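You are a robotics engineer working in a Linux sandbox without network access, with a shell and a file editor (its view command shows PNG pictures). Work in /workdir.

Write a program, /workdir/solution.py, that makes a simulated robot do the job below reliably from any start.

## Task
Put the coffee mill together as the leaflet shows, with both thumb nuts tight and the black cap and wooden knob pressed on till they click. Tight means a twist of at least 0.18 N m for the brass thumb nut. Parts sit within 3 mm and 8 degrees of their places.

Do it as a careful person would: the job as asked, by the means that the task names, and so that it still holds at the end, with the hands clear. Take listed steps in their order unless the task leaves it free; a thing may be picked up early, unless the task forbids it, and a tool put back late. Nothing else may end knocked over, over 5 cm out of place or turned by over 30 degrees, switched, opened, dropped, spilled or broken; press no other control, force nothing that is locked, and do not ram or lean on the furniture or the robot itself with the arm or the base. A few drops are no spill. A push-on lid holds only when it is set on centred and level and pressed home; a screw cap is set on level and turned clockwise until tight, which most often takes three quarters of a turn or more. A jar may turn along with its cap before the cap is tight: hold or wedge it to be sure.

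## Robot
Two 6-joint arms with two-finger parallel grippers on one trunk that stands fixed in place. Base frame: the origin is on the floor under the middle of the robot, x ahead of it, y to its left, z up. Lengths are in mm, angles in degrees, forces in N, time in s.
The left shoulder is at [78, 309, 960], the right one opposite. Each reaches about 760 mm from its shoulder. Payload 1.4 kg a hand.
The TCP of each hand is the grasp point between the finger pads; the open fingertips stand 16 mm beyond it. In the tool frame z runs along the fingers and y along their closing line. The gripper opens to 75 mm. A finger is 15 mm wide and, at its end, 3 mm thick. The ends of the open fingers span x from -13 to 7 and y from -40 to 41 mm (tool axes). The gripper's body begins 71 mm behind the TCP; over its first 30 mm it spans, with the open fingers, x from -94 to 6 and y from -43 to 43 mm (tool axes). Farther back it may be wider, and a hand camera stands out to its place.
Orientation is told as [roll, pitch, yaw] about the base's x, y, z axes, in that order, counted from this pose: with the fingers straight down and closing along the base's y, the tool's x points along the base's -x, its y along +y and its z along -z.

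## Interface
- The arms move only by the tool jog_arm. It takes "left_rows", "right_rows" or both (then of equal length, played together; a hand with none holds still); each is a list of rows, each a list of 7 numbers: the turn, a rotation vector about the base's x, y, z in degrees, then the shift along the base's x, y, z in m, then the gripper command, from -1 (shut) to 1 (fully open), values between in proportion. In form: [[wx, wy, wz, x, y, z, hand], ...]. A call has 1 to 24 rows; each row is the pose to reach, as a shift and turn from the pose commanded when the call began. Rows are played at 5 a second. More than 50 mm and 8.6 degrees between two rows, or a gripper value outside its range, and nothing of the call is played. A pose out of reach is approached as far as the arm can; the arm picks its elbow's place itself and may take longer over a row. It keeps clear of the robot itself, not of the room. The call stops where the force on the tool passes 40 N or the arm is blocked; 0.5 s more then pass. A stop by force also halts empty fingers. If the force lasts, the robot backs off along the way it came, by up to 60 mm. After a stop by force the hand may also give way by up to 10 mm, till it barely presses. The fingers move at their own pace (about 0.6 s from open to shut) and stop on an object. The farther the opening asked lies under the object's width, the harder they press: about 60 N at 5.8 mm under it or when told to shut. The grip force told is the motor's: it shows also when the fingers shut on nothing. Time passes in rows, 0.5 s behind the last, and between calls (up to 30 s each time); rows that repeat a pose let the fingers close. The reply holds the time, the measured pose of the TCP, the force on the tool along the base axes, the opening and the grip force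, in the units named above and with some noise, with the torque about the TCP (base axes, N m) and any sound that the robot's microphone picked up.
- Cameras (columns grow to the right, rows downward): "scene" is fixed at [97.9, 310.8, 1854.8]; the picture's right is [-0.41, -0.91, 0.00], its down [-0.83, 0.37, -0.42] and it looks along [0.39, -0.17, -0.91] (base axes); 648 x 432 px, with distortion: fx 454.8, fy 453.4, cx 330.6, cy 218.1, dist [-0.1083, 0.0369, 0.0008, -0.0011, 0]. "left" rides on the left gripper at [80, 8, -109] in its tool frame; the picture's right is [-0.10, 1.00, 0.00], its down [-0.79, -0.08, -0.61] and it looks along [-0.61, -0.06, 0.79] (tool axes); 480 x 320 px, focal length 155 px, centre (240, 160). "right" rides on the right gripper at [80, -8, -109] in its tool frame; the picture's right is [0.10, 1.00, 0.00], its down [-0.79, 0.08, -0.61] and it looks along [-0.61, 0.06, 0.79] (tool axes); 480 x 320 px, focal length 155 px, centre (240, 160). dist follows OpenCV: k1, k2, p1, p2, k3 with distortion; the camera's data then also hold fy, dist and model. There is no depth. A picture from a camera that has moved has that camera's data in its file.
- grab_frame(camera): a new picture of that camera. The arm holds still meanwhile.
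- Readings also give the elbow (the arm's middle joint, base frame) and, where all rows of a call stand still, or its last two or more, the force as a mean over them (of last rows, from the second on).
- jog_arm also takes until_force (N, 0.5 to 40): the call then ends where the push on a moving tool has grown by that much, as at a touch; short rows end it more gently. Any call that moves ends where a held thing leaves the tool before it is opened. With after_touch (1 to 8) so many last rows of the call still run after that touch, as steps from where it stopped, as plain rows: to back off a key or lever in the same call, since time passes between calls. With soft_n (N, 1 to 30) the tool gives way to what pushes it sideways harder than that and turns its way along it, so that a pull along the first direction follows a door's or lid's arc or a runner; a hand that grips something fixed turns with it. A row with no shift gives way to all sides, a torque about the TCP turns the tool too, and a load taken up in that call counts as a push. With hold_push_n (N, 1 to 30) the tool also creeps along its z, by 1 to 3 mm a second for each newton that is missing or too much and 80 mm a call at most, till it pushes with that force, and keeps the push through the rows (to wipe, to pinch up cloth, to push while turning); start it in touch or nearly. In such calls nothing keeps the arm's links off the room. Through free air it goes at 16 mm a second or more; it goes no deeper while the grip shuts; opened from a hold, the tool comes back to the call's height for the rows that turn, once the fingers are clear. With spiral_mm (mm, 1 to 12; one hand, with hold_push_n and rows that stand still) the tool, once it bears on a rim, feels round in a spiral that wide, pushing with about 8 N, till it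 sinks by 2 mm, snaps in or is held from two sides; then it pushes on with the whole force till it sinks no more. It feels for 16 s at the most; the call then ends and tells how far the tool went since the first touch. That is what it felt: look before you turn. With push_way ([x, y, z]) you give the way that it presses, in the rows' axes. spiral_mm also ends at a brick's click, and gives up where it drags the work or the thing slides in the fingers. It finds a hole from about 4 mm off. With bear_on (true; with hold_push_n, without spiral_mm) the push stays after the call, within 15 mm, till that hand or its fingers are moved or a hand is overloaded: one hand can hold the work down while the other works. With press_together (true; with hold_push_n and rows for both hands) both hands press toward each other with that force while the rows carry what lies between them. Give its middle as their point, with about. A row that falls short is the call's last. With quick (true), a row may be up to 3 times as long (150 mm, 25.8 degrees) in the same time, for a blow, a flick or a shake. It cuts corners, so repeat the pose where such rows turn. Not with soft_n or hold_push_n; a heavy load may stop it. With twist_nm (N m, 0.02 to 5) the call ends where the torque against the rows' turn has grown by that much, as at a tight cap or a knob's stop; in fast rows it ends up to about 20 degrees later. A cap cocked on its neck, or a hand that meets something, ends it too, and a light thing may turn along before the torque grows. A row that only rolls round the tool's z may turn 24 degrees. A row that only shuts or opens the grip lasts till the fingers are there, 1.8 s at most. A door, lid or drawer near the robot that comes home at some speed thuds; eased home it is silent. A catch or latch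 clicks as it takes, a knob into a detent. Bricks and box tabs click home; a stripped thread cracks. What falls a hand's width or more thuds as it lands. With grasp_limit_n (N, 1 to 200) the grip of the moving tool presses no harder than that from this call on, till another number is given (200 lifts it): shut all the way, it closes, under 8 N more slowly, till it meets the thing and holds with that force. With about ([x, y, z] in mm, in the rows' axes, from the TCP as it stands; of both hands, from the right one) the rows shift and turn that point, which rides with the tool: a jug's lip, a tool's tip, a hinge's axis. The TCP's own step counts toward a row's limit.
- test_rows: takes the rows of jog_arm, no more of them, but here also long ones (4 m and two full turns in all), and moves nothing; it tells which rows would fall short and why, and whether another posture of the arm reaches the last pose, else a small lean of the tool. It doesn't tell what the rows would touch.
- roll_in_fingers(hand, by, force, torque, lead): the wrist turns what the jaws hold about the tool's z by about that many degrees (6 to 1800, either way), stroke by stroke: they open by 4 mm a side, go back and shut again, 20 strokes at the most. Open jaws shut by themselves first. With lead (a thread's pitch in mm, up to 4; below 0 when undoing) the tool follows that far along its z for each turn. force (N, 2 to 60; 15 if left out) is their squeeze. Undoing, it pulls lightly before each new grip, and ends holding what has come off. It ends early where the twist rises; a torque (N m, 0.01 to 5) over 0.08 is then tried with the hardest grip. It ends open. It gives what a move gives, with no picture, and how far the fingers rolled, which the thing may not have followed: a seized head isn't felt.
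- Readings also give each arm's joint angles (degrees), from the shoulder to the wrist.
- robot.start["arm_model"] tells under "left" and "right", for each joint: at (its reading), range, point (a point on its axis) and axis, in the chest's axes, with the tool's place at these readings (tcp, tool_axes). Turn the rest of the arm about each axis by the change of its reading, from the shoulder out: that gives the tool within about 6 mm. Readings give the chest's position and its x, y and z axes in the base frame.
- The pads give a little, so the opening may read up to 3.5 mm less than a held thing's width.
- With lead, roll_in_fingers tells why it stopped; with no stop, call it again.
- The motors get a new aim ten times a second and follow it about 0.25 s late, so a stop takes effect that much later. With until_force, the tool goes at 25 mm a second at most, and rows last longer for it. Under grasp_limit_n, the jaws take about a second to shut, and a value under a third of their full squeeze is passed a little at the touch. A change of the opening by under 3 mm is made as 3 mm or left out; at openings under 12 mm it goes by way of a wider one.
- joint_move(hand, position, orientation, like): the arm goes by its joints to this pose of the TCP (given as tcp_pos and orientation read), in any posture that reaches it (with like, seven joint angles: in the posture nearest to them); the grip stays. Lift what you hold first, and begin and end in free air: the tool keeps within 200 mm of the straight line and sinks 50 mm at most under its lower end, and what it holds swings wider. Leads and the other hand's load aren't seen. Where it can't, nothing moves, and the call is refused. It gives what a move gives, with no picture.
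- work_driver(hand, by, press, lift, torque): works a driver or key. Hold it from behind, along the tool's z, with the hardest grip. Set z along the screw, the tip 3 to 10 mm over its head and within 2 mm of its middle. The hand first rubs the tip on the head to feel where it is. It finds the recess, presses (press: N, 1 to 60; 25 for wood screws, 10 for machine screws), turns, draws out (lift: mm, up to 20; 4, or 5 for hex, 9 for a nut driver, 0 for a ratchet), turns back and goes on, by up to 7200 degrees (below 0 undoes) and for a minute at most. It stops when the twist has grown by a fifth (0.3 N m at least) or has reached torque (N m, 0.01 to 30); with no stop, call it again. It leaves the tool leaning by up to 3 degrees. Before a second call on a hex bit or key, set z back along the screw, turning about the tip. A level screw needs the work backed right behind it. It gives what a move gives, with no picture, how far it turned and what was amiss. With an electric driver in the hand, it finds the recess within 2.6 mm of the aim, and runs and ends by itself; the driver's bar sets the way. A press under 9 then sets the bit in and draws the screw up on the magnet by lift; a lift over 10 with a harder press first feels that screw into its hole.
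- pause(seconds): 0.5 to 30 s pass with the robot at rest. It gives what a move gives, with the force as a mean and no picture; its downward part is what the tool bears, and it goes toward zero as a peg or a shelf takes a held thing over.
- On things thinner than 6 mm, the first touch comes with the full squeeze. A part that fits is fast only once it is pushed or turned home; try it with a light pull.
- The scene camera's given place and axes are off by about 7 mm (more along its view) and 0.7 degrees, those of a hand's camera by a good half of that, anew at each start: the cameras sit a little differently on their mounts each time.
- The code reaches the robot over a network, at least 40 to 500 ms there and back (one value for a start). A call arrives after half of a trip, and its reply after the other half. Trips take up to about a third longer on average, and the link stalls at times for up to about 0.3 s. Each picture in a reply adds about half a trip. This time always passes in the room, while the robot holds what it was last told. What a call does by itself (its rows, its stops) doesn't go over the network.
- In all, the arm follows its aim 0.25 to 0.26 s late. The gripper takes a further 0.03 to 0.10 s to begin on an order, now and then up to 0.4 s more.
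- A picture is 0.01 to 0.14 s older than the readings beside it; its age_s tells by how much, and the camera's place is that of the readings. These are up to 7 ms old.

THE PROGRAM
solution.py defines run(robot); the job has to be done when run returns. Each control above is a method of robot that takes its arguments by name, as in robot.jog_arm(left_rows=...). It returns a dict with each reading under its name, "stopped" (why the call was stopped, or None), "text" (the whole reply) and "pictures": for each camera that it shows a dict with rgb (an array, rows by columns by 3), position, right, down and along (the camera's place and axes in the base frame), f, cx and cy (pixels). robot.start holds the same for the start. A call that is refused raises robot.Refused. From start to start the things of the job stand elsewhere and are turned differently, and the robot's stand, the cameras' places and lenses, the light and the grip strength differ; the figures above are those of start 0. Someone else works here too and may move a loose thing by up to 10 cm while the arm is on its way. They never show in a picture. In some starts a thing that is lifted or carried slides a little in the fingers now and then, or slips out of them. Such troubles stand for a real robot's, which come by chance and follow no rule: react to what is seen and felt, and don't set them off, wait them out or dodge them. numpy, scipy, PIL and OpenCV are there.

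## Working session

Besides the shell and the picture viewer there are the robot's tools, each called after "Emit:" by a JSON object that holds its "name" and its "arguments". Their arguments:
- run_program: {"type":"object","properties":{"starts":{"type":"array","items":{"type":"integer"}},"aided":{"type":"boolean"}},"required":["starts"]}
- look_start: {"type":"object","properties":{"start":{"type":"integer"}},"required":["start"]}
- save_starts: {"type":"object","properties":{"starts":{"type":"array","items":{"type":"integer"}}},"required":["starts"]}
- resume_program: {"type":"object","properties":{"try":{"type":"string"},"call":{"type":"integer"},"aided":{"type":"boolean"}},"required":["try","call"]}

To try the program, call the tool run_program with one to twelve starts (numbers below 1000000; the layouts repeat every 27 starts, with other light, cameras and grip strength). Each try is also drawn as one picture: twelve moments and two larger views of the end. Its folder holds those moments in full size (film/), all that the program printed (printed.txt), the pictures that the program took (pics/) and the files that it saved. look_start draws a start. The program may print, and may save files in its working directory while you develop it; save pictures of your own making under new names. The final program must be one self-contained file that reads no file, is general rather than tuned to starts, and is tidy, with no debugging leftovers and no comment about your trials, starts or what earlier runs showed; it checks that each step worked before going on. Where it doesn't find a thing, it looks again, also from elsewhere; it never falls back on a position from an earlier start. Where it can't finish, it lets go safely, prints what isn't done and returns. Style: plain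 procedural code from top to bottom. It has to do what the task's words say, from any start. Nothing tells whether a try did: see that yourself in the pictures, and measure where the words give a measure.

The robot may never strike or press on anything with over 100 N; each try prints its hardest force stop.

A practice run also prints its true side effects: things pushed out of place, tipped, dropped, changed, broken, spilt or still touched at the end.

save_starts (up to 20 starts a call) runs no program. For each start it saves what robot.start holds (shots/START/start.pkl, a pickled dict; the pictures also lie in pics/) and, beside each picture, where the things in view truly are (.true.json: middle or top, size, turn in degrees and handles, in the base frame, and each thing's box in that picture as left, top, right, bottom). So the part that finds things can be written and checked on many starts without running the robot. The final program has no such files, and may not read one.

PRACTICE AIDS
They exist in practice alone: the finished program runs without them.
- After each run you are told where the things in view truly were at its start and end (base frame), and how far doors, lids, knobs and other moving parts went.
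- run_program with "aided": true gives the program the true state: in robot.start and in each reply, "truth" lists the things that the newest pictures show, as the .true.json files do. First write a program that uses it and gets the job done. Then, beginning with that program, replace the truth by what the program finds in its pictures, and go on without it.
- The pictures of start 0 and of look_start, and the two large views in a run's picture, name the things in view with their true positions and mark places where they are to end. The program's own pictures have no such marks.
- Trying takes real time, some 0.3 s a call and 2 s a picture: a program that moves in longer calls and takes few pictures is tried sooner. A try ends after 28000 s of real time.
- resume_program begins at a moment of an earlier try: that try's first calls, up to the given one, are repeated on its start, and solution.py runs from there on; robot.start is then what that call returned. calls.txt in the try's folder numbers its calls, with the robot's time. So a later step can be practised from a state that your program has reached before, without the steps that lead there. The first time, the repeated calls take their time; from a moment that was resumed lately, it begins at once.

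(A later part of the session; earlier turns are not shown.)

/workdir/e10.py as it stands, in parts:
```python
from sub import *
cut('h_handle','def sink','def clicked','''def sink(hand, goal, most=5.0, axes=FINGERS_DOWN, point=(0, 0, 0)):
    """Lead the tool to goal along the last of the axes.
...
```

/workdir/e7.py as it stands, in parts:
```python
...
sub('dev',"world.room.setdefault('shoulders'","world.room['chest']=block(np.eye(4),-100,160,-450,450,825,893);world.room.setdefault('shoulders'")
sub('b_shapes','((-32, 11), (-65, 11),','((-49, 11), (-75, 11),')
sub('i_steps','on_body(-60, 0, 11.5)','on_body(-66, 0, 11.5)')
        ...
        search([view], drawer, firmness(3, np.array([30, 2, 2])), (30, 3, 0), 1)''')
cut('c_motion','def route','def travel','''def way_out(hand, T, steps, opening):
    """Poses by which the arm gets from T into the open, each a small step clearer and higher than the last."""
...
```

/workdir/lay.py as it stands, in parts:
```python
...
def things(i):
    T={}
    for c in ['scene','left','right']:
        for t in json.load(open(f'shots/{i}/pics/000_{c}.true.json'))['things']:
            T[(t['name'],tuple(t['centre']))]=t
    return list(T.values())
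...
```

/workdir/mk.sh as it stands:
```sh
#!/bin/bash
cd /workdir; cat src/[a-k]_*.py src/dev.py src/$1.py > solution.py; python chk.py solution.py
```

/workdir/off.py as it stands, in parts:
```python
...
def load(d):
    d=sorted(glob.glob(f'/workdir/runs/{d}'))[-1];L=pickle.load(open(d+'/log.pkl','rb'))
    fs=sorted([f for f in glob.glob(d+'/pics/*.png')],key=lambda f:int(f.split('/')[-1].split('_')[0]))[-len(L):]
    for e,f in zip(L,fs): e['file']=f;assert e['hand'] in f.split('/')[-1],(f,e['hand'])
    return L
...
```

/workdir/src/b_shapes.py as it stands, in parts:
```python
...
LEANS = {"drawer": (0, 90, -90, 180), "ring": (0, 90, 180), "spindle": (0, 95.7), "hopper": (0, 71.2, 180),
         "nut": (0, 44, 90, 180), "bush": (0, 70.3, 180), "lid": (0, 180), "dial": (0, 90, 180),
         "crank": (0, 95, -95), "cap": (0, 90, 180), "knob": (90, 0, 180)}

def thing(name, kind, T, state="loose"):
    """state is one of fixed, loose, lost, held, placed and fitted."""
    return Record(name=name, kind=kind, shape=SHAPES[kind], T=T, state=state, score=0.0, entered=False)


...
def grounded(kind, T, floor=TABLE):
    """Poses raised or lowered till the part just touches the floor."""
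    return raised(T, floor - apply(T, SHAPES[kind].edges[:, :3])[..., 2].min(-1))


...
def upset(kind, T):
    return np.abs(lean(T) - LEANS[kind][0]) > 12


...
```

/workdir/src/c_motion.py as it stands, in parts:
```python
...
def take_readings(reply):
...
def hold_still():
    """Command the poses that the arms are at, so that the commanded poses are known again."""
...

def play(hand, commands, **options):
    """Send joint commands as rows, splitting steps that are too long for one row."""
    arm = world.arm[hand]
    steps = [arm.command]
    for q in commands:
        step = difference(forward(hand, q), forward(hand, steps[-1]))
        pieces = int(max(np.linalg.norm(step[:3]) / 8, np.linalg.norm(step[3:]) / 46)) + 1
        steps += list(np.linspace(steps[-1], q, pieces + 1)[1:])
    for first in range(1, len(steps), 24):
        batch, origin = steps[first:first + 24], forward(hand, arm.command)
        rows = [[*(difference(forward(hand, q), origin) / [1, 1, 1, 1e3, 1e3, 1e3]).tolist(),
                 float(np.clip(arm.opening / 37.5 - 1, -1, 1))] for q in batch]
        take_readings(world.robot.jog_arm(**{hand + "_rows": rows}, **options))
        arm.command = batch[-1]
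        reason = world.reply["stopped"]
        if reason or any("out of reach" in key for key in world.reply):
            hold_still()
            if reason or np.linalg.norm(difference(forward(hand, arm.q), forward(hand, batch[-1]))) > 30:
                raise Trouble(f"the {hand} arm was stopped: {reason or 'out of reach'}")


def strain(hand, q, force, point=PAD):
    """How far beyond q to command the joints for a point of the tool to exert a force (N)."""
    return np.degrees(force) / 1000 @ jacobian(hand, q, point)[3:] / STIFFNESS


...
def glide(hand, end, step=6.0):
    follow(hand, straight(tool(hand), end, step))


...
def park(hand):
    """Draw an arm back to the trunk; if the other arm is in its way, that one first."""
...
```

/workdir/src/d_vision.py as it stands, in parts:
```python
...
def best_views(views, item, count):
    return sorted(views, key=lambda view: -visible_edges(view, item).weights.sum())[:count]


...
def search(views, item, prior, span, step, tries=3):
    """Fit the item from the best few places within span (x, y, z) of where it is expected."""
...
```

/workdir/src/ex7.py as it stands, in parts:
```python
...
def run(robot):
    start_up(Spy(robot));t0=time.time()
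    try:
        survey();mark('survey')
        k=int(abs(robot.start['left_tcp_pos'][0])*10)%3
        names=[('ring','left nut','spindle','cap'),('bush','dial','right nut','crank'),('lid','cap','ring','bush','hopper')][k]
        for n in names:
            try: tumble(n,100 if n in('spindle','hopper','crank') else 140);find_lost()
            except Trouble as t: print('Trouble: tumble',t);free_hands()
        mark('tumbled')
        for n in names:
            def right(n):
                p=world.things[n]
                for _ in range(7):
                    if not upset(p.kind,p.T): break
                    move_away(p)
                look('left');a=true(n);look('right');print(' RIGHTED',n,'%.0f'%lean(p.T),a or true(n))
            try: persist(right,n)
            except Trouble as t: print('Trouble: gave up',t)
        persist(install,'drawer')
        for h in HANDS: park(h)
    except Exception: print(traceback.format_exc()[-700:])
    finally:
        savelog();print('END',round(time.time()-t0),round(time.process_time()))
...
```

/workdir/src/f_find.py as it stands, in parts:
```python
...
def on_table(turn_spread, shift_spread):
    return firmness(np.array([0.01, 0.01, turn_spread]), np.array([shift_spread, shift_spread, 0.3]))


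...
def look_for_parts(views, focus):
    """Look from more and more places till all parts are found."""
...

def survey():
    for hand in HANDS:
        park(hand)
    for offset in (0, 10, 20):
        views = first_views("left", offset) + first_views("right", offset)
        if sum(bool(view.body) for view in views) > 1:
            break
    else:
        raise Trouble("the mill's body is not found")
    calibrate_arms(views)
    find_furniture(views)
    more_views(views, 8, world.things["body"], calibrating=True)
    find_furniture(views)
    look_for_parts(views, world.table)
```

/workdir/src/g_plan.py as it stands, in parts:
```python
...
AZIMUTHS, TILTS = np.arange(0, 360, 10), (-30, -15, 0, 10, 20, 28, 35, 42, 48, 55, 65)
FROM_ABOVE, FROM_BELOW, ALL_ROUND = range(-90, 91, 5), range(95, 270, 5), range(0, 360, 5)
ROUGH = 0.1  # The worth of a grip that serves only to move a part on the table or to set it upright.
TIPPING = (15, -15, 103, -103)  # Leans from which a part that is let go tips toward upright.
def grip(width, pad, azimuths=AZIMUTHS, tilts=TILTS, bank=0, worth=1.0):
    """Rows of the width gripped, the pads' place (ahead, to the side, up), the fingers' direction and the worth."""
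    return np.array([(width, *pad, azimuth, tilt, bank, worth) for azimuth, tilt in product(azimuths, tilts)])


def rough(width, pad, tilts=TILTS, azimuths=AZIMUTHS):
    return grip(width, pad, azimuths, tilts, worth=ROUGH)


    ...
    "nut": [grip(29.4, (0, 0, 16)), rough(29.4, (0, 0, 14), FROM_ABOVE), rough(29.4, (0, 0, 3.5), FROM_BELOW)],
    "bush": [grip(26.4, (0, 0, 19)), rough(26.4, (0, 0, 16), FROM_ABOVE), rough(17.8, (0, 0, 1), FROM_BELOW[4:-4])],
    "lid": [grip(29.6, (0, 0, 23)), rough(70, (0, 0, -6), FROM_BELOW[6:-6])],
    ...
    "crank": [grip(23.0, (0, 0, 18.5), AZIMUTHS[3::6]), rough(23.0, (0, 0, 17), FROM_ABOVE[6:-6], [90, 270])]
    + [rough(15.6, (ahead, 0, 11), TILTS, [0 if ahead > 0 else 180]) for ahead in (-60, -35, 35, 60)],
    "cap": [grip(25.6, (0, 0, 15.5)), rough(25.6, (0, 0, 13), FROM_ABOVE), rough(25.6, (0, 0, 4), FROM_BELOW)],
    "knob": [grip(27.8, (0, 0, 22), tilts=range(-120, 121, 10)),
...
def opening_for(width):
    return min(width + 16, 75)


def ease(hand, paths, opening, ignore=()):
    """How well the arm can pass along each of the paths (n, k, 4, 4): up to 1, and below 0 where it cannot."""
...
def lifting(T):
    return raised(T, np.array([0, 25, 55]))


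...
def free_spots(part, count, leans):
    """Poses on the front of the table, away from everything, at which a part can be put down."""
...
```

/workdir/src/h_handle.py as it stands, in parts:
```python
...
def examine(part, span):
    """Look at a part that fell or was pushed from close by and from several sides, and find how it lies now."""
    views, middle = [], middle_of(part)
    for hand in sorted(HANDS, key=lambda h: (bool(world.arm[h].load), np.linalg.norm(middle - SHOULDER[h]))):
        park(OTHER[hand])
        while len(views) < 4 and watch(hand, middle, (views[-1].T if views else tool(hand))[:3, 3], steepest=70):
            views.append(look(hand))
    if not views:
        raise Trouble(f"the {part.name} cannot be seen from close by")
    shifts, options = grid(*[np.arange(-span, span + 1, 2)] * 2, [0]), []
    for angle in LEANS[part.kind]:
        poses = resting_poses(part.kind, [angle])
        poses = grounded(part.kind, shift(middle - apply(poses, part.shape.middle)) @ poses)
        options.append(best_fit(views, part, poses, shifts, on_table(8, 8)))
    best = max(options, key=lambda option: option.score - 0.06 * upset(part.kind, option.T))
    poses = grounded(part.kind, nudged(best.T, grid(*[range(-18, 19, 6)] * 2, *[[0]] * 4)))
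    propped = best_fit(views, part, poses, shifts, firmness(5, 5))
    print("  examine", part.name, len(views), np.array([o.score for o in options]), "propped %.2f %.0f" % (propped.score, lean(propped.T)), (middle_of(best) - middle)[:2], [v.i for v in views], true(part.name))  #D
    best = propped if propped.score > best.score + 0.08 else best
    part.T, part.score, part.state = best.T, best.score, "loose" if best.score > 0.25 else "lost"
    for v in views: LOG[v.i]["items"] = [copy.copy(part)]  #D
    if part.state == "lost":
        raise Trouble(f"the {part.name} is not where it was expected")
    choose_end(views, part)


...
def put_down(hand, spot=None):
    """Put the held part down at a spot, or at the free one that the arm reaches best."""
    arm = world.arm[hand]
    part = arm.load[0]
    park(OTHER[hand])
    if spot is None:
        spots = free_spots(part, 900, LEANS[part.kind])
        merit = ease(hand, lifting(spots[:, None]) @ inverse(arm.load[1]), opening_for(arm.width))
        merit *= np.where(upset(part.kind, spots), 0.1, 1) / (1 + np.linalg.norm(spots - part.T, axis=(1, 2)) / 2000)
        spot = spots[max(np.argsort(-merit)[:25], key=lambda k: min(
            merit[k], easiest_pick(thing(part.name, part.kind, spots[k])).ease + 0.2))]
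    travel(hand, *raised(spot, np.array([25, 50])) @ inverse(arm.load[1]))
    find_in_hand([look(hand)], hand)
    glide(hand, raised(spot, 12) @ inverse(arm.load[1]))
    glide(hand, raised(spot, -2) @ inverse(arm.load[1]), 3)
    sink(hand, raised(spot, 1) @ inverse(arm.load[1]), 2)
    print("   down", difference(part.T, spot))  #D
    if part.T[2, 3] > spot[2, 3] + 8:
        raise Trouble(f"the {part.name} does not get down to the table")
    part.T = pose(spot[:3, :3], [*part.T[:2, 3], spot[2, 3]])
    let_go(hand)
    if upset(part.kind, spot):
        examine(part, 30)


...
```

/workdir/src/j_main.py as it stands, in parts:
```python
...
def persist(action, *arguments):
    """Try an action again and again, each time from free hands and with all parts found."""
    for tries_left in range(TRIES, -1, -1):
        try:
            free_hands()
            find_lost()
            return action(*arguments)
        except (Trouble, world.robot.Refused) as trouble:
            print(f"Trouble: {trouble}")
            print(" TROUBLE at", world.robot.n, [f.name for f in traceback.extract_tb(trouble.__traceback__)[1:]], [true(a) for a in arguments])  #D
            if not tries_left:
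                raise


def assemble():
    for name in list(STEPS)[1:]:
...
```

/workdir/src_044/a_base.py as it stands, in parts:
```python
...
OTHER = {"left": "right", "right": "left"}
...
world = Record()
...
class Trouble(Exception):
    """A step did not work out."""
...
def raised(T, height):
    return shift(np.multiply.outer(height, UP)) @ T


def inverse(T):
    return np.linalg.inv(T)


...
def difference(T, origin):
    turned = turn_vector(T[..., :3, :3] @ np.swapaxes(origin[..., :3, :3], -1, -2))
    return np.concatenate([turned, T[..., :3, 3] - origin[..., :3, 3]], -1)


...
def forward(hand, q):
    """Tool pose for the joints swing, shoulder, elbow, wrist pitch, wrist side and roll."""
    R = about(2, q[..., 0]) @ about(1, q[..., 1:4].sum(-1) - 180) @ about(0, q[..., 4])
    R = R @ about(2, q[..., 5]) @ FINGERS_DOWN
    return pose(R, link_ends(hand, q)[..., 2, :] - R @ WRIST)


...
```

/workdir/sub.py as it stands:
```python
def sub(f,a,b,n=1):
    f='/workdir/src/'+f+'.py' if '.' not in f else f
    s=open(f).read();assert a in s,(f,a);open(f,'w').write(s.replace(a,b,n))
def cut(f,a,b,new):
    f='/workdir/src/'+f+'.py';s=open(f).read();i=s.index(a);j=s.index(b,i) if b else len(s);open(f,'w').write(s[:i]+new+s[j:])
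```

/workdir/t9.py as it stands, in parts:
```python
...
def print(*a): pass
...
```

```bash
cd /workdir && python - <<'E'
from sub import *
sub('f_find','def survey():','''def tell_bush_from_nuts(views):
    """Of the three small brass parts, take the one that looks least like a nut for the bush."""
    names = "bush", "right nut", "left nut"
    pairs = [[thing(name, kind, world.things[name].T) for kind in ("bush", "nut")] for name in names]
    for part in sum(pairs, []):
        search(best_views(views, part, 6), part, on_table(8, 8), (4, 4, 0), 2)
    (bush, _), *others = sorted(pairs, key=lambda pair: pair[1].score - pair[0].score)
    for name, part in zip(names, [bush] + sorted((nut for _, nut in others), key=lambda nut: nut.T[1, 3])):
        world.things[name].T = part.T


def survey():''')
sub('f_find','''    look_for_parts(views, world.table)
''','''    look_for_parts(views, world.table)
    tell_bush_from_nuts(views)
''')
sub('ex7',"k=int(abs(robot.start['left_tcp_pos'][0])*10)%3","k=int(np.argmin(np.linalg.norm(world.things['body'].T[:2,3]-[(595,5),(507,-10),(528,215),(543,87),(566,173),(509,91)],axis=1)))%3")
sub('ex7',"        persist(install,'drawer')\n","")
E
./mk.sh ex7
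```

```text
undefined set() unused {'assemble'} lines 2313
```

Emit:
{"name": "run_program", "arguments": {"starts": [8,12,19,11,7,22], "aided": true}}

```text
start 8: the program ran to its end; ended at 1168 s after 473 calls; force stops 0; side effects: none; picture: runs/047_start8/film.png
truly, at the start (base frame, mm): grounds drawer middle [618.0, -213.0, 761.0], turned 97.0 degrees; ring burr middle [527.0, 169.0, 749.0], turned -17.0 degrees; burr spindle middle [543.0, 248.0, 806.0], turned 87.0 degrees; bean hopper middle [486.0, -338.0, 763.0], turned -178.0 degrees; brass bush middle [500.0, 469.0, 749.0], turned 60.0 degrees; hopper lid middle [420.0, 219.0, 752.0], turned 44.0 degrees; grind dial middle [452.0, 392.0, 749.0], turned -1.0 degrees; mill crank middle [560.0, -465.0, 755.0], turned -3.0 degrees; brass thumb nut middle [493.0, -141.0, 749.0], turned -137.0 degrees; brass thumb nut middle [475.0, -197.0, 749.0], turned -128.0 degrees; black spindle cap middle [527.0, 390.0, 750.0], turned -180.0 degrees; wooden crank knob middle [430.0, -96.0, 754.0], turned -35.0 degrees; leaflet middle [694.0, 367.0, 888.0], turned -97.0 degrees
truly, at the end (base frame, mm): grounds drawer middle [618.0, -213.0, 761.0], turned 97.0 degrees; ring burr middle [583.0, 474.0, 749.0], turned 63.0 degrees; burr spindle middle [533.0, 167.0, 806.0], turned 95.0 degrees; bean hopper middle [486.0, -338.0, 763.0], turned -178.0 degrees; brass bush middle [500.0, 469.0, 749.0], turned 60.0 degrees; hopper lid middle [422.0, 217.0, 752.0], turned 48.0 degrees; grind dial middle [452.0, 392.0, 749.0], turned -1.0 degrees; mill crank middle [560.0, -465.0, 755.0], turned -3.0 degrees; brass thumb nut middle [397.0, -422.0, 749.0], turned 110.0 degrees; brass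 thumb nut middle [475.0, -197.0, 749.0], turned -128.0 degrees; black spindle cap middle [601.0, 396.0, 750.0], turned 101.0 degrees; wooden crank knob middle [430.0, -96.0, 754.0], turned -35.0 degrees; leaflet middle [699.0, 366.0, 888.0], turned -98.0 degrees

start 12: the program ran to its end; ended at 1475 s after 652 calls; force stops 0; side effects: none; picture: runs/047_start12/film.png
truly, at the start (base frame, mm): grounds drawer middle [529.0, -423.0, 761.0], turned -60.0 degrees; ring burr middle [375.0, -98.0, 749.0], turned 45.0 degrees; burr spindle middle [381.0, 250.0, 806.0], turned 18.0 degrees; bean hopper middle [515.0, -245.0, 763.0], turned 168.0 degrees; brass bush middle [326.0, -4.0, 749.0], turned 9.0 degrees; hopper lid middle [386.0, 134.0, 752.0], turned -109.0 degrees; grind dial middle [414.0, 352.0, 749.0], turned 61.0 degrees; mill crank middle [350.0, -259.0, 755.0], turned -96.0 degrees; brass thumb nut middle [347.0, -473.0, 749.0], turned 3.0 degrees; brass thumb nut middle [424.0, -352.0, 749.0], turned -25.0 degrees; black spindle cap middle [304.0, 375.0, 750.0], turned 151.0 degrees; wooden crank knob middle [286.0, -91.0, 754.0], turned 134.0 degrees; leaflet middle [596.0, 333.0, 888.0], turned -91.0 degrees; red tape gun middle [254.0, 764.0, 769.0], turned 9.0 degrees
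truly, at the end (base frame, mm): grounds drawer middle [529.0, -423.0, 761.0], turned -60.0 degrees; ring burr middle [375.0, -98.0, 749.0], turned 45.0 degrees; burr spindle middle [306.0, 184.0, 806.0], turned 9.0 degrees; bean hopper middle [515.0, -245.0, 763.0], turned 168.0 degrees; brass bush middle [380.0, -169.0, 749.0], turned 22.0 degrees; hopper lid middle [386.0, 134.0, 752.0], turned -109.0 degrees; grind dial middle [342.0, 515.0, 749.0], turned 78.0 degrees; mill crank middle [418.0, 309.0, 755.0], turned 167.0 degrees; brass thumb nut middle [378.0, -491.0, 749.0], turned -53.0 degrees; brass thumb nut middle [424.0, -352.0, 749.0], turned -25.0 degrees; black spindle cap middle [304.0, 375.0, 750.0], turned 151.0 degrees; wooden crank knob middle [286.0, -91.0, 754.0], turned 134.0 degrees; leaflet middle [596.0, 333.0, 888.0], turned -91.0 degrees; red tape gun middle [254.0, 764.0, 769.0], turned 9.0 degrees

start 19: the program ran to its end; ended at 1543 s after 655 calls; force stops 0; side effects: none; picture: runs/047_start19/film.png
truly, at the start (base frame, mm): grounds drawer middle [597.0, -232.0, 761.0], turned -54.0 degrees; ring burr middle [468.0, 541.0, 749.0], turned 160.0 degrees; burr spindle middle [417.0, 288.0, 806.0], turned 56.0 degrees; bean hopper middle [510.0, 19.0, 763.0], turned -9.0 degrees; brass bush middle [344.0, 378.0, 749.0], turned -109.0 degrees; hopper lid middle [455.0, 400.0, 752.0], turned -123.0 degrees; grind dial middle [314.0, 577.0, 749.0], turned -34.0 degrees; mill crank middle [416.0, 183.0, 755.0], turned -105.0 degrees; brass thumb nut middle [375.0, -208.0, 749.0], turned -40.0 degrees; brass thumb nut middle [646.0, -131.0, 749.0], turned -12.0 degrees; black spindle cap middle [461.0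, 615.0, 750.0], turned -118.0 degrees; wooden crank knob middle [470.0, -107.0, 754.0], turned -130.0 degrees; leaflet middle [584.0, 564.0, 888.0], turned -84.0 degrees
truly, at the end (base frame, mm):

start 11: the program ran to its end; ended at 1197 s after 553 calls; force stops 0; side effects: none; picture: runs/047_start11/film.png
truly, at the start (base frame, mm): grounds drawer middle [511.0, -353.0, 761.0], turned -105.0 degrees; ring burr middle [467.0, 448.0, 749.0], turned -16.0 degrees; burr spindle middle [465.0, 520.0, 806.0], turned 29.0 degrees; bean hopper middle [464.0, -80.0, 763.0], turned 179.0 degrees; brass bush middle [456.0, 363.0, 749.0], turned 61.0 degrees; hopper lid middle [410.0, 226.0, 752.0], turned -59.0 degrees; grind dial middle [395.0, 506.0, 749.0], turned 174.0 degrees; mill crank middle [600.0, -204.0, 755.0], turned -1.0 degrees; brass thumb nut middle [437.0, -215.0, 749.0], turned -178.0 degrees; brass thumb nut middle [378.0, 105.0, 749.0], turned 66.0 degrees; black spindle cap middle [385.0, 423.0, 750.0], turned -132.0 degrees; wooden crank knob middle [504.0, -227.0, 754.0], turned -78.0 degrees; leaflet middle [617.0, 429.0, 888.0], turned -94.0 degrees
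truly, at the end (base frame, mm): grounds drawer middle [511.0, -353.0, 761.0], turned -105.0 degrees; ring burr middle [371.0, -375.0, 749.0], turned 19.0 degrees; burr spindle middle [403.0, 378.0, 806.0], turned 72.0 degrees; bean hopper middle [464.0, -80.0, 763.0], turned 179.0 degrees; brass bush middle [456.0, 363.0, 749.0], turned 61.0 degrees; hopper lid middle [410.0, 226.0, 752.0], turned -59.0 degrees; grind dial middle [395.0, 509.0, 749.0], turned 169.0 degrees; mill crank middle [600.0, -204.0, 755.0], turned -1.0 degrees; brass thumb nut middle [437.0, -215.0, 749.0], turned -178.0 degrees; brass thumb nut middle [438.0, -302.0, 749.0], turned -50.0 degrees; black spindle cap middle [467.0, 541.0, 750.0], turned -8.0 degrees; wooden crank knob middle [504.0, -227.0, 754.0], turned -78.0 degrees; leaflet middle [617.0, 429.0, 888.0], turned -94.0 degrees

start 7: the program ran to its end; ended at 817 s after 356 calls; force stops 0; side effects: none; picture: runs/047_start7/film.png
truly, at the start (base frame, mm): grounds drawer middle [447.0, -289.0, 761.0], turned 7.0 degrees; ring burr middle [352.0, 529.0, 749.0], turned 115.0 degrees; burr spindle middle [434.0, 341.0, 806.0], turned -14.0 degrees; bean hopper middle [563.0, -21.0, 763.0], turned 163.0 degrees; brass bush middle [425.0, 287.0, 749.0], turned -153.0 degrees; hopper lid middle [495.0, 425.0, 752.0], turned 75.0 degrees; grind dial middle [477.0, 102.0, 749.0], turned -133.0 degrees; mill crank middle [582.0, -172.0, 755.0], turned 22.0 degrees; brass thumb nut middle [569.0, -255.0, 749.0], turned -135.0 degrees; brass thumb nut middle [433.0, -135.0, 749.0], turned -72.0 degrees; black spindle cap middle [438.0, 575.0, 750.0], turned -32.0 degrees; wooden crank knob middle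 [414.0, -29.0, 754.0], turned -141.0 degrees; leaflet middle [652.0, 527.0, 888.0], turned -93.0 degrees
truly, at the end (base frame, mm): grounds drawer middle [447.0, -289.0, 761.0], turned 7.0 degrees; ring burr middle [352.0, 529.0, 749.0], turned 115.0 degrees; burr spindle middle [383.0, 686.0, 806.0], turned 23.0 degrees; bean hopper middle [563.0, -21.0, 763.0], turned 163.0 degrees; brass bush middle [455.0, 638.0, 749.0], turned 58.0 degrees; hopper lid middle [495.0, 425.0, 752.0], turned 75.0 degrees; grind dial middle [413.0, 57.0, 749.0], turned -69.0 degrees; mill crank middle [623.0, -226.0, 751.0], turned -162.0 degrees; brass thumb nut middle [417.0, -201.0, 749.0], turned -177.0 degrees; brass thumb nut middle [433.0, -135.0, 749.0], turned -72.0 degrees; black spindle cap middle [438.0, 575.0, 750.0], turned -32.0 degrees; wooden crank knob middle [414.0, -29.0, 754.0], turned -141.0 degrees; leaflet middle [652.0, 527.0, 888.0], turned -93.0 degrees

start 22: the program ran to its end; ended at 581 s after 244 calls; force stops 0; side effects: none; picture: runs/047_start22/film.png
truly, at the start (base frame, mm): grounds drawer middle [601.0, -196.0, 761.0], turned -30.0 degrees; ring burr middle [449.0, 311.0, 749.0], turned -179.0 degrees; burr spindle middle [309.0, 504.0, 806.0], turned 14.0 degrees; bean hopper middle [362.0, 12.0, 763.0], turned -92.0 degrees; brass bush middle [425.0, 374.0, 749.0], turned 77.0 degrees; hopper lid middle [337.0, 197.0, 752.0], turned -98.0 degrees; grind dial middle [434.0, 549.0, 749.0], turned 41.0 degrees; mill crank middle [535.0, -95.0, 755.0], turned -12.0 degrees; brass thumb nut middle [446.0, -182.0, 749.0], turned -25.0 degrees; brass thumb nut middle [462.0, -360.0, 749.0], turned -171.0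 degrees; black spindle cap middle [379.0, 279.0, 750.0], turned -175.0 degrees; wooden crank knob middle [351.0, -182.0, 754.0], turned 37.0 degrees; leaflet middle [584.0, 436.0, 888.0], turned -87.0 degrees
truly, at the end (base frame, mm): grounds drawer middle [601.0, -196.0, 761.0], turned -30.0 degrees; ring burr middle [445.0, -272.0, 749.0], turned 157.0 degrees; burr spindle middle [309.0, 504.0, 806.0], turned 14.0 degrees; bean hopper middle [362.0, 12.0, 763.0], turned -92.0 degrees; brass bush middle [392.0, 592.0, 752.0], turned -139.0 degrees; hopper lid middle [405.0, -388.0, 752.0], turned -37.0 degrees; grind dial middle [434.0, 549.0, 749.0], turned 41.0 degrees; mill crank middle [535.0, -95.0, 755.0], turned -12.0 degrees; brass thumb nut middle [446.0, -182.0, 749.0], turned -25.0 degrees; brass thumb nut middle [463.0, -360.0, 749.0], turned -170.0 degrees; black spindle cap middle [348.0, 219.0, 750.0], turned -177.0 degrees; wooden crank knob middle [351.0, -182.0, 754.0], turned 37.0 degrees; leaflet middle [584.0, 436.0, 888.0], turned -87.0 degrees; red tape gun middle [224.0, 852.0, 769.0], turned 12.0 degrees
```

```bash
cd /workdir && cat > tum.sh <<'E'
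for d in runs/$1*; do echo == $d; grep "away\|examine\|Trouble\|TROUBLE\|TUMBLED\|RIGHTED\|Error" $d/out.txt | sed 's/  */ /g;s/\.0,/,/g;s/\.0\]/]/g;s/\.0)/)/g;s/ \[\([0-9]*\), [0-9]*, [0-9]*, [0-9]*\] / v\1 /;s/\(propped [0-9.]* [0-9]*\) \[[^]]*\]/\1/' | cut -c1-140; done
E
sh tum.sh 047
```

```text
== runs/047_start11
 TUMBLED ring 80 [([371, -375, 749], 19, 0, 0)]
 examine ring 4 [0.55 0.15 0.48] propped 0.54 0 v38 [([371, -375, 749], 19, 0, 0)]
 TUMBLED left nut 66 [([437, -215, 749], -178, 0, 0), ([438, -302, 749], -50, 0, 0)]
 examine left nut 4 [0.68 0.35 0.26 0.26] propped 0.68 1 v59 [([437, -215, 749], -178, 0, 0), ([438, -302, 749], -50, 0, 0)]
 TUMBLED spindle 76 [([473, 506, 750], -150, 96, -18)]
 examine spindle 4 [0.12 0.32] propped 0.34 96 v80 [([473, 506, 750], -150, 96, -18)]
 TUMBLED cap 70 [([360, 516, 753], 98, 89, -3)]
 examine cap 4 [0.37 0.47 0.3 ] propped 0.52 84 v101 [([360, 516, 753], 98, 89, -3)]
 RIGHTED ring 0 [([371, -375, 749], 19, 0, 0)]
 RIGHTED left nut 0 [([437, -215, 749], -178, 0, 0), ([438, -302, 749], -50, 0, 0)]
 away spindle left 0.093 0.32 0.99 w 11 lean 96>15
 examine spindle 4 [0.42 0.14] propped 0.45 0 v118 [([403, 378, 806], 72, 0, 0)]
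 RIGHTED spindle 0 [([403, 378, 806], 72, 0, 0)]
 away cap left 0.0071 0.07 0.99 w 25 lean 90>90
 examine cap 4 [0.3 0.31 0.41] propped 0.51 178 v133 [([490, 586, 750], -81, 180, 0)]
 away cap left 0.00017 0.10 0.99 w 25 lean 178>103
 examine cap 4 [0.36 0.32 0.62] propped 0.63 178 v146 [([405, 4, 750], 98, 180, 0)]
 away cap left 0.00015 0.10 0.99 w 25 lean 180>103
 examine cap 4 [0.27 0.57 0.29] propped 0.57 89 v159 [([476, 567, 753], 18, 90, -5)]
 away cap left 0.0083 0.06 0.99 w 25 lean 90>90
 examine cap 4 [0.29 0.59 0.29] propped 0.59 90 v172 [([504, 571, 753], 39, 90, -5)]
 away cap left 0.14 0.48 0.99 w 25 lean 90>15
 examine cap 4 [0.58 0.34 0.47] propped 0.65 2 v185 [([467, 541, 750], -8, 0, 0)]
 RIGHTED cap 0 [([467, 541, 750], -8, 0, 0)]
== runs/047_start12
 TUMBLED bush 68 [([482, 270, 752], 105, 70, -8)]
 examine bush 4 [0.27 0.67 0.22] propped 0.68 70 v38 [([483, 267, 752], 105, 70, -7)]
 TUMBLED dial 68 [([342, 515, 749], 78, 0, 0)]
 examine dial 4 [0.5 0.16 0.17] propped 0.53 1 v59 [([342, 515, 749], 78, 0, 0)]
 TUMBLED right nut 68 [([393, -467, 752], -53, 42, -8), ([424, -352, 749], -25, 0, 0)]
 examine right nut 4 [0.27 0.57 0.31 0.22] propped 0.63 41 v80 [([393, -467, 752], -53, 42, -8), ([424, -352, 749], -25, 0, 0)]
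 TUMBLED crank 97 [([436, 274, 798], 7, 95, -2)]
Trouble: tumble not found: crank
 examine crank 4 [0.17 0.26 0.21] propped 0.49 88 v133 [([397, 272, 751], -34, 90, -5)]
 away spindle left 0.29 0.99 0.97 w 9 lean 0>0
 away bush left 0.0036 0.01 0.98 w 17 lean 70>70
Trouble: the bush does not get down to the table
 TROUBLE at 400 ['right', 'move_away', 'put_down'] [[([473, 481, 801], 170, 56, 41)]]
Trouble: the bush does not get down to the table
 TROUBLE at 412 ['free_hands', 'put_down'] [[([371, 468, 779], 34, 163, 25)]]
 examine bush 4 [0.22 0.57 0.2 ] propped 0.55 70 v153 [([361, 217, 752], 55, 70, -7)]
 away bush left 0.25 0.96 0.98 w 26 lean 70>15
 examine bush 4 [0.65 0.28 0.21] propped 0.66 1 v166 [([380, -169, 749], 22, 0, 0)]
 RIGHTED bush 0 [([380, -169, 749], 22, 0, 0)]
 RIGHTED dial 0 [([342, 515, 749], 78, 0, 0)]
 away right nut right 0.27 0.99 0.98 w 29 lean 44>15
 examine right nut 4 [0.71 0.35 0.27 0.25] propped 0.73 1 v183 [([378, -491, 749], -53, 0, 0), ([424, -352, 749], -25, 0, 0)]
 RIGHTED right nut 0 [([378, -491, 749], -53, 0, 0), ([424, -352, 749], -25, 0, 0)]
 away spindle left 0.29 0.99 0.97 w 11 lean 0>0
 away crank left 0.0023 0.02 0.90 w 23 lean 88>15
Trouble: the crank is no longer where it was
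 TROUBLE at 537 ['right', 'move_away', 'pick', 'recheck'] [[([456, 314, 751], -9, 90, -5)]]
 examine crank 4 [0.18 0.23 0.22] propped 0.19 1 v207 [([456, 314, 751], -9, 90, -5)]
Trouble: the crank is not where it was expected
 TROUBLE at 575 ['find_lost', 'examine'] [[([456, 314, 751], -9, 90, -5)]]
 examine crank 4 [0.16 0.26 0.2 ] propped 0.32 90 v223 [([456, 314, 751], -9, 90, -5)]
 away crank left 0.029 0.51 0.90 w 23 lean 95>15
 examine crank 4 [0.56 0.19 0.18] propped 0.58 0 v236 [([418, 309, 755], 167, 0, 0)]
 RIGHTED crank 0 [([418, 309, 755], 167, 0, 0)]
== runs/047_start19
 TUMBLED lid 80 [([518, -303, 752], -96, 0, 0)]
 examine lid 4 [0.59 0.16] propped 0.60 0 v38 [([518, -303, 752], -96, 0, 0)]
 TUMBLED cap 67 [([370, 434, 750], 143, 0, 0)]
 examine cap 4 [0.51 0.28 0.45] propped 0.61 1 v59 [([370, 434, 750], 143, 0, 0)]
 TUMBLED ring 80 [([405, 548, 749], -20, 180, 0)]
 examine ring 4 [0.27 0.16 0.35] propped 0.36 179 v80 [([405, 548, 749], -20, 180, 0)]
 TUMBLED bush 67 [([404, 51, 749], -37, 180, 0)]
 examine bush 4 [0.29 0.28 0.54] propped 0.56 179 v101 [([404, 51, 749], -37, 180, 0)]
 TUMBLED hopper 91 [([397, 669, 763], 150, 0, 0)]
 examine hopper 4 [0.67 0.24 0.18] propped 0.67 0 v122 [([397, 669, 763], 150, 0, 0)]
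 RIGHTED lid 0 [([518, -303, 752], -96, 0, 0)]
 RIGHTED cap 1 [([370, 434, 750], 143, 0, 0)]
 away ring left 0.0024 0.09 0.63 w 49 lean 180>90
 examine ring 4 [0.1 0.47 0.1 ] propped 0.49 90 v139 [([451, -27, 765], -144, 90, -6)]
 away ring right 0.082 0.43 0.63 w 49 lean 90>15
 examine ring 4 [0.52 0.15 0.47] propped 0.53 1 v152 [([495, 29, 749], 21, 0, 0)]
 RIGHTED ring 0 [([495, 29, 749], 21, 0, 0)]
 away bush left 0.00031 0.10 0.97 w 17 lean 180>103
Trouble: the fingers missed the bush
 TROUBLE at 462 ['right', 'move_away', 'pick'] [[([404, 51, 749], -37, 180, 0)]]
 examine bush 4 [0.26 0.28 0.55] propped 0.56 179 v173 [([403, 52, 749], -46, 180, 0)]
 away bush left 0.00039 0.10 0.97 w 17 lean 180>103
Trouble: the fingers missed the bush
 TROUBLE at 514 ['right', 'move_away', 'pick'] [[([403, 52, 749], -46, 180, 0)]]
 examine bush 4 [0.26 0.28 0.52] propped 0.54 177 v192 [([404, 53, 749], -52, 180, 0)]
 away bush left 0.00034 0.10 0.97 w 17 lean 180>103
Trouble: the fingers missed the bush
 TROUBLE at 563 ['right', 'move_away', 'pick'] [[([404, 53, 749], -52, 180, 0)]]
 examine bush 4 [0.27 0.32 0.61] propped 0.61 179 v211 []
 away bush left 0.00038 0.10 0.97 w 17 lean 180>103
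Trouble: the fingers missed the bush
 TROUBLE at 614 ['right', 'move_away', 'pick'] [[]]
Trouble: gave up the fingers missed the bush
 examine bush 4 [0.27 0.3 0.54] propped 0.55 180 v230 []
 RIGHTED hopper 0 []
== runs/047_start22
 TUMBLED lid 80 [([405, -388, 752], -37, 0, 0)]
 examine lid 4 [0.61 0.16] propped 0.62 0 v38 [([405, -388, 752], -37, 0, 0)]
 TUMBLED cap 68 [([348, 219, 750], -177, 0, 0)]
 examine cap 4 [0.61 0.33 0.48] propped 0.66 2 v59 [([348, 219, 750], -177, 0, 0)]
 TUMBLED ring 72 [([445, -272, 749], 157, 0, 0)]
 examine ring 4 [0.58 0.17 0.46] propped 0.59 0 v80 [([445, -272, 749], 157, 0, 0)]
 TUMBLED bush 69 [([392, 592, 752], -139, 70, -9)]
== runs/047_start7
 TUMBLED bush 67 [([431, 292, 752], 106, 70, -8)]
 examine bush 4 [0.27 0.64 0.25] propped 0.63 70 v38 [([431, 292, 752], 106, 70, -8)]
 TUMBLED dial 71 [([413, 57, 749], -69, 0, 0)]
 examine dial 4 [0.49 0.19 0.21] propped 0.50 1 v59 [([413, 57, 749], -69, 0, 0)]
 TUMBLED right nut 55 [([417, -201, 749], -177, 0, 0), ([433, -135, 749], -72, 0, 0)]
 examine right nut 4 [0.64 0.3 0.32 0.22] propped 0.66 1 v80 [([417, -201, 749], -177, 0, 0), ([433, -135, 749], -72, 0, 0)]
 TUMBLED crank 84 [([623, -226, 751], -162, 90, -5)]
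 examine crank 4 [0.14 0.28 0.33] propped 0.39 96 v101 [([623, -226, 751], -162, 90, -5)]
 away spindle left 0.28 0.98 0.97 w 9 lean 0>0
 away bush left 0.24 0.86 0.98 w 26 lean 70>15
 examine bush 4 [0.62 0.25 0.24] propped 0.61 1 v119 [([455, 638, 749], 58, 0, 0)]
 RIGHTED bush 0 [([455, 638, 749], 58, 0, 0)]
 RIGHTED dial 0 [([413, 57, 749], -69, 0, 0)]
 RIGHTED right nut 0 [([417, -201, 749], -177, 0, 0), ([433, -135, 749], -72, 0, 0)]
Trouble: the crank or its place cannot be reached
 TROUBLE at 356 ['right', 'move_away', 'plan'] [[([623, -226, 751], -162, 90, -5)]]
Trouble: the crank or its place cannot be reached
 TROUBLE at 356 ['right', 'move_away', 'plan'] [[([623, -226, 751], -162, 90, -5)]]
Trouble: the crank or its place cannot be reached
 TROUBLE at 356 ['right', 'move_away', 'plan'] [[([623, -226, 751], -162, 90, -5)]]
Trouble: the crank or its place cannot be reached
 TROUBLE at 356 ['right', 'move_away', 'plan'] [[([623, -226, 751], -162, 90, -5)]]
Trouble: gave up the crank or its place cannot be reached
== runs/047_start8
Trouble: tumble the left arm was stopped: stopped in row 15 (left hand): the held thing left the tool; the commanded pose is now the measure
 TUMBLED left nut 67 [([397, -422, 749], 110, 0, 0), ([475, -197, 749], -128, 0, 0)]
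 examine ring 4 [0.19 0.12 0.15] propped 0.22 21 v42 [([583, 474, 749], 63, 0, 0)]
Trouble: tumble the ring is not where it was expected
 TUMBLED spindle 77 [([455, 225, 755], -16, 91, -5)]
 examine spindle 4 [0.16 0.29] propped 0.53 91 v63 [([455, 225, 755], -16, 91, -5)]
 examine left nut 4 [0.68 0.36 0.31 0.24] propped 0.74 1 v79 [([397, -422, 749], 110, 0, 0), ([475, -197, 749], -128, 0, 0)]
 examine ring 4 [0.5 0.19 0.42] propped 0.51 0 v95 [([583, 474, 749], 63, 0, 0)]
 TUMBLED cap 79 [([519, 302, 753], 150, 90, -3)]
 examine cap 4 [0.26 0.63 0.31] propped 0.66 88 v116 [([519, 302, 753], 150, 90, -3)]
 RIGHTED ring 0 [([583, 474, 749], 63, 0, 0)]
 RIGHTED left nut 0 [([397, -422, 749], 110, 0, 0), ([475, -197, 749], -128, 0, 0)]
 away spindle left 0.054 0.18 0.97 w 9 lean 91>15
 examine spindle 4 [0.49 0.15] propped 0.51 0 v133 [([533, 167, 806], 95, 0, 0)]
 RIGHTED spindle 0 [([533, 167, 806], 95, 0, 0)]
 away cap left 0.0022 0.07 0.95 w 25 lean 90>90
 examine cap 4 [0.29 0.65 0.28] propped 0.66 90 v148 [([566, 375, 753], -146, 90, -2)]
 away cap left 0.11 0.40 0.95 w 25 lean 90>15
 examine cap 4 [0.59 0.32 0.49] propped 0.61 3 v161 [([601, 396, 750], 101, 0, 0)]
 RIGHTED cap 0 [([601, 396, 750], 101, 0, 0)]
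```

```bash
cd /workdir && tail -12 runs/047_start22/out.txt | cut -c1-200; grep -A22 "away bush left 0.0036" runs/047_start12/out.txt | cut -c1-130;  grep -A6 "away bush left 0.0003" runs/047_start19/out.txt | grep "width\|settled"
```

```text
                  ~~~~~~~~~~~~~~~~~~~^^^^^^^^^^^^^^^^^^^^^^^^^^^^^^^^^^^^^
  File "solution.py", line 2227, in f
    s.n+=1;o=getattr(s.r,k)(**kw)
             ~~~~~~~~~~~~~~^^^^^^
           ~~~~~~~~~~~~^^
Refused: row 1 steps farther than a row can; nothing moved

END 415 71
 away bush left 0.0036 0.01 0.98 w 17 lean 70>70
   recheck 0.68 72 [-0.63  0.38 -0.15 -0.03]
   recheck 0.58 65 [-1.17 -0.2   0.2  -0.06]
   recheck 0.64 43 [ 0.01  0.55  0.16 -0.18]
   settled [-0.1   0.08  0.18 -0.81 -0.4   1.78]
   width 16.8 55.1
   in hand 0.43 0.49 27 [-0.06 18.39 -0.07 -7.52  0.3   3.99] arm [-0.24 -0.33  0.02] [0]
   in hand 0.56 0.56 24 [ 0.12  1.65  0.11 -0.26 -0.29 -0.45] arm [-0.1  -0.08  0.11] [0]
   sink 400 0 [21.76  6.63 49.38] [-2.83 -4.71 -1.25]
   down [-2.83 -4.71 -1.25 21.76 -6.63 50.38]
Trouble: the bush does not get down to the table
 TROUBLE at 400 ['right', 'move_away', 'put_down'] [[([473.0, 481.0, 801.0], 170.0, 56, 41.0)]]
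   in hand 0.47 0.61 24 [ -0.02 -14.74  -0.02   6.43  -0.02  -3.11] arm [ 0.14 -0.07  0.09] [0]
   sink 408 0 [ 0.49 -2.55 25.01] [ 1.18  0.22 -0.48]
   sink 409 1 [-0.42  0.62 20.45] [-0.67  0.01  0.61]
   sink 410 0 [ 0.52 -0.7  21.75] [0.05 0.26 0.09]
   sink 411 1 [ 0.37 -0.75 21.59] [-0.    0.24  0.16]
   sink 412 2 [ 0.55 -0.5  21.25] [-0.08  0.28  0.06]
   down [-0.08  0.28  0.06  0.55  0.5  22.25]
Trouble: the bush does not get down to the table
 TROUBLE at 412 ['free_hands', 'put_down'] [[([371.0, 468.0, 779.0], 34.0, 163, 25.0)]]
   in hand 0.58 0.58 23 [ 0.02  0.23  0.03 -0.07  0.12 -0.1 ] arm [0.11 0.05 0.22] [0]
   down [-0.07 -0.35 -0.03  2.26 -0.28 -0.7 ]
   settled [ 0.27  0.18 -0.19 -0.81  0.6  -0.31]
   width 24.8 53.8
   settled [-0.73  0.65  0.08 -0.05  0.09  0.41]
   width 24.6 53.8
   settled [-0.53  0.77  0.28 -0.25  0.8   0.3 ]
   width 24.5 53.4
   settled [-0.44  0.48  0.14  0.1   0.71  0.48]
   width 24.5 53.7
```

```bash
cd /workdir && python - <<'E'
from sub import *
sub('c_motion','''    steps = [arm.command]
    for q in commands:
        step = difference(forward(hand, q), forward(hand, steps[-1]))
        pieces = int(max(np.linalg.norm(step[:3]) / 8, np.linalg.norm(step[3:]) / 46)) + 1
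        steps += list(np.linspace(steps[-1], q, pieces + 1)[1:])
''','''    steps, ahead = [arm.command], list(commands)[::-1]
    while ahead:
        step = difference(forward(hand, ahead[-1]), forward(hand, steps[-1]))
        if np.linalg.norm(step[:3]) > 8.3 or np.linalg.norm(step[3:]) > 48:
            ahead.append((ahead[-1] + steps[-1]) / 2)
        else:
            steps.append(ahead.pop())
''')
sub('b_shapes','"crank": (0, 95, -95)','"crank": (0, 90, -90)')
sub('g_plan','rough(17.8, (0, 0, 1), FROM_BELOW[4:-4])]','rough(17.8, (0, 0, -1.5), FROM_BELOW[8:-8])]')
sub('g_plan','''for ahead in (-60, -35, 35, 60)],''','''for ahead in (-60, -35, 35, 60)]
    + [grip(5, (ahead, -3, 2.5), [0 if ahead > 0 else 180], TILTS, 90, ROUGH) for ahead in (-45, 45)],''')
sub('h_handle','''    park(OTHER[hand])
    if spot is None:
        spots = free_spots(part, 900, LEANS[part.kind])
        merit = ease(hand, lifting(spots[:, None]) @ inverse(arm.load[1]), opening_for(arm.width))
        merit *= np.where(upset(part.kind, spots), 0.1, 1) / (1 + np.linalg.norm(spots - part.T, axis=(1, 2)) / 2000)
''','''
    def ease_at(spots):
        return ease(hand, lifting(spots[:, None]) @ inverse(arm.load[1]), opening_for(arm.width))

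    park(OTHER[hand])
    if spot is None or ease_at(spot[None]) < -0.2:
        spots = free_spots(part, 900, LEANS[part.kind] + TIPPING[:2])
        merit = ease_at(spots) * np.where(upset(part.kind, spots), 0.1, 1)
        merit /= 1 + np.linalg.norm(spots - part.T, axis=(1, 2)) / 2000
''')
sub('h_handle','''    glide(hand, raised(spot, 12) @ inverse(arm.load[1]))
''','''    if ease_at(spot[None]) < -0.2:
        spot = grounded(part.kind, part.T)
    glide(hand, raised(spot, 12) @ inverse(arm.load[1]))
''')
sub('h_handle','"""Put the held part down at a spot, or at the free one that the arm reaches best."""','"""Put the held part down at a spot or, failing that, at the free one that the arm reaches best."""')
E
python - <<'E'
import pickle,numpy as np
np.set_printoptions(precision=1,suppress=True)
F=pickle.load(open('/workdir/runs/047_start22/forces.pkl','rb'))
for f in F[-4:]: print(f[:5])
L=pickle.load(open('/workdir/runs/047_start22/log.pkl','rb'));print([(e['n'],e['by']) for e in L[-3:]])
E
tail -4 runs/047_start22/calls.txt | cut -c1-200
```

```text
('left', 236, array([ 64.7,  47.5, 133.7, -61.2, -45.9,  56.2]), array([ 64.8,  47.6, 133.7, -61. , -45.7,  56.2]), [-0.9, 0.8, 0.0])
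('left', 237, array([ 64.8,  47.4, 133.6, -61.1, -45.9,  56.2]), array([ 64.8,  47.6, 133.7, -61. , -45.7,  56.2]), [0.2, -0.1, -1.9])
('left', 238, array([ 70.4,  40.7, 140.2, -57.2, -51.1,  51.1]), array([ 70.1,  42. , 139.7, -58. , -50.4,  51.7]), [1.0, 1.1, -2.9])
('left', 244, array([ 74.2,  25. , 153.2, -46.9, -52.4,  36.8]), array([ 74.3,  25.1, 153.2, -46.7, -52.3,  36.7]), [-0.4, 1.4, -0.4])
[(232, ['run', 'tumble', 'pick']), (239, ['<module>', 'run', 'tumble']), (240, ['find_lost', 'look_for_parts', 'more_views'])]
240 572.9 s grab_frame
241 578.5 s jog_arm
242 579.6 s joint_move
243 580.6 s joint_move
```

```bash
cd /workdir && python - <<'E'
from sub import *
cut('c_motion','def play(','def strain(','''def play(hand, commands, **options):
    """Send joint commands as rows, splitting steps that are too long for one row."""
    arm, ahead = world.arm[hand], list(commands)[::-1]
    while ahead:
        poses = [forward(hand, arm.command)]
        while ahead and len(poses) <= 24:
            step = difference(forward(hand, ahead[-1]), poses[-1])
            if np.linalg.norm(step[:3]) > 8.3 or np.linalg.norm(step[3:]) > 48:
                ahead.append((ahead[-1] + arm.command) / 2)
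            else:
                arm.command = ahead.pop()
                poses.append(forward(hand, arm.command))
        rows = difference(np.array(poses[1:]), poses[0]) / [1, 1, 1, 1e3, 1e3, 1e3]
        rows = np.insert(rows, 6, np.clip(arm.opening / 37.5 - 1, -1, 1), axis=1)
        take_readings(world.robot.jog_arm(**{hand + "_rows": rows.tolist()}, **options))
        reason = world.reply["stopped"]
        if reason or any("out of reach" in key for key in world.reply):
            hold_still()
            if reason or np.linalg.norm(difference(forward(hand, arm.q), poses[-1])) > 30:
                raise Trouble(f"the {hand} arm was stopped: {reason or 'out of reach'}")


''')
sub('j_main','''            if not tries_left:
                raise
''','''            if not tries_left:
                raise
            if not isinstance(trouble, Trouble):
                hold_still()
''')
E
./mk.sh ex3; python kinsim.py 12 23 | cut -c1-100; cp -r src src_048
```

```text
undefined set() unused set() lines 2298
== 12 FAIL the drawer is not home 14s
   away bush left 0.28 0.98 0.98 w 26 lean 0>0
     !! drawer ['install', 'push_drawer', 'glide'] room 40 gap -3.4
     !! drawer ['install', 'push_drawer', 'glide'] room 40 gap 0.5
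   Trouble: the drawer is not home
   TROUBLE at 0 ['install', 'push_drawer'] [[]]
     !! drawer ['install', 'push_drawer', 'glide'] room 40 gap -3.4
     !! drawer ['install', 'push_drawer', 'glide'] room 40 gap 0.5
   Trouble: the drawer is not home
   TROUBLE at 0 ['install', 'push_drawer'] [[]]
== 23 FAIL the drawer is not home 79s
   away push ring left [82.7 78.43] 0.86 [-24. 55. 68. 3. 11. 8.]
     !! spindle ['travel', 'travel', 'go_along'] room -1 gap 31.3
   away push ring left [84.34 58.5 ] 0.90 [-24. 57. 65. 4. 3. 2.]
     !! spindle ['travel', 'travel', 'go_along'] room -1 gap 26.6
     !! spindle ['travel', 'travel', 'go_along'] room -1 gap 31.2
   away push ring left [85.76 38.55] 0.90 [-25. 59. 60. 6. 4. 3.]
     !! spindle ['travel', 'travel', 'go_along'] room -1 gap 32.0
   away push ring left [86.99 18.59] 0.90 [-25. 62. 55. 8. -4. -3.]
     !! spindle ['travel', 'travel', 'go_along'] room -1 gap 31.6
     !! spindle ['travel', 'travel', 'go_along'] room -1 gap 31.5
   plan spindle left False 0.26 0.99 0.90 w 9 lean 0>0 [20. 48. 67. 45. -0. -1.]
   away push ring right [88.05 -1.38] 0.90 [24. 60. 58. 7. 5. 3.]
   away push ring right [ 88.98 -21.36] 0.90 [24. 58. 62. 5. -4. -2.]
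   away push ring right [ 89.78 -41.34] 0.90 [22. 56. 66. 3. -2. -1.]
   away push ring right [ 90.48 -61.33] 0.90 [20. 54. 70. 1. -0. -0.]
   away push ring right [ 91.08 -81.32] 0.89 [18. 53. 73. -0. 1. 1.]
   away push ring right [ 91.6 -101.32] 0.88 [16. 51. 75. -1. 3. 2.]
   away push ring right [ 92.05 -121.31] 0.87 [14. 50. 77. -2. 5. 3.]
   away ring right 0.14 0.81 0.61 w 49 lean 0>0
   away bush left 0.23 0.86 0.96 w 26 lean 0>0
   away cap left 0.26 0.99 0.99 w 25 lean 0>0
     !! drawer ['install', 'push_drawer', 'glide'] room 32 gap -3.2
     !! drawer ['install', 'push_drawer', 'glide'] room 34 gap 0.7
   Trouble: the drawer is not home
   TROUBLE at 0 ['install', 'push_drawer'] [[]]
     !! drawer ['install', 'push_drawer', 'glide'] room 32 gap -3.2
     !! drawer ['install', 'push_drawer', 'glide'] room 34 gap 0.7
   Trouble: the drawer is not home
   TROUBLE at 0 ['install', 'push_drawer'] [[]]
```

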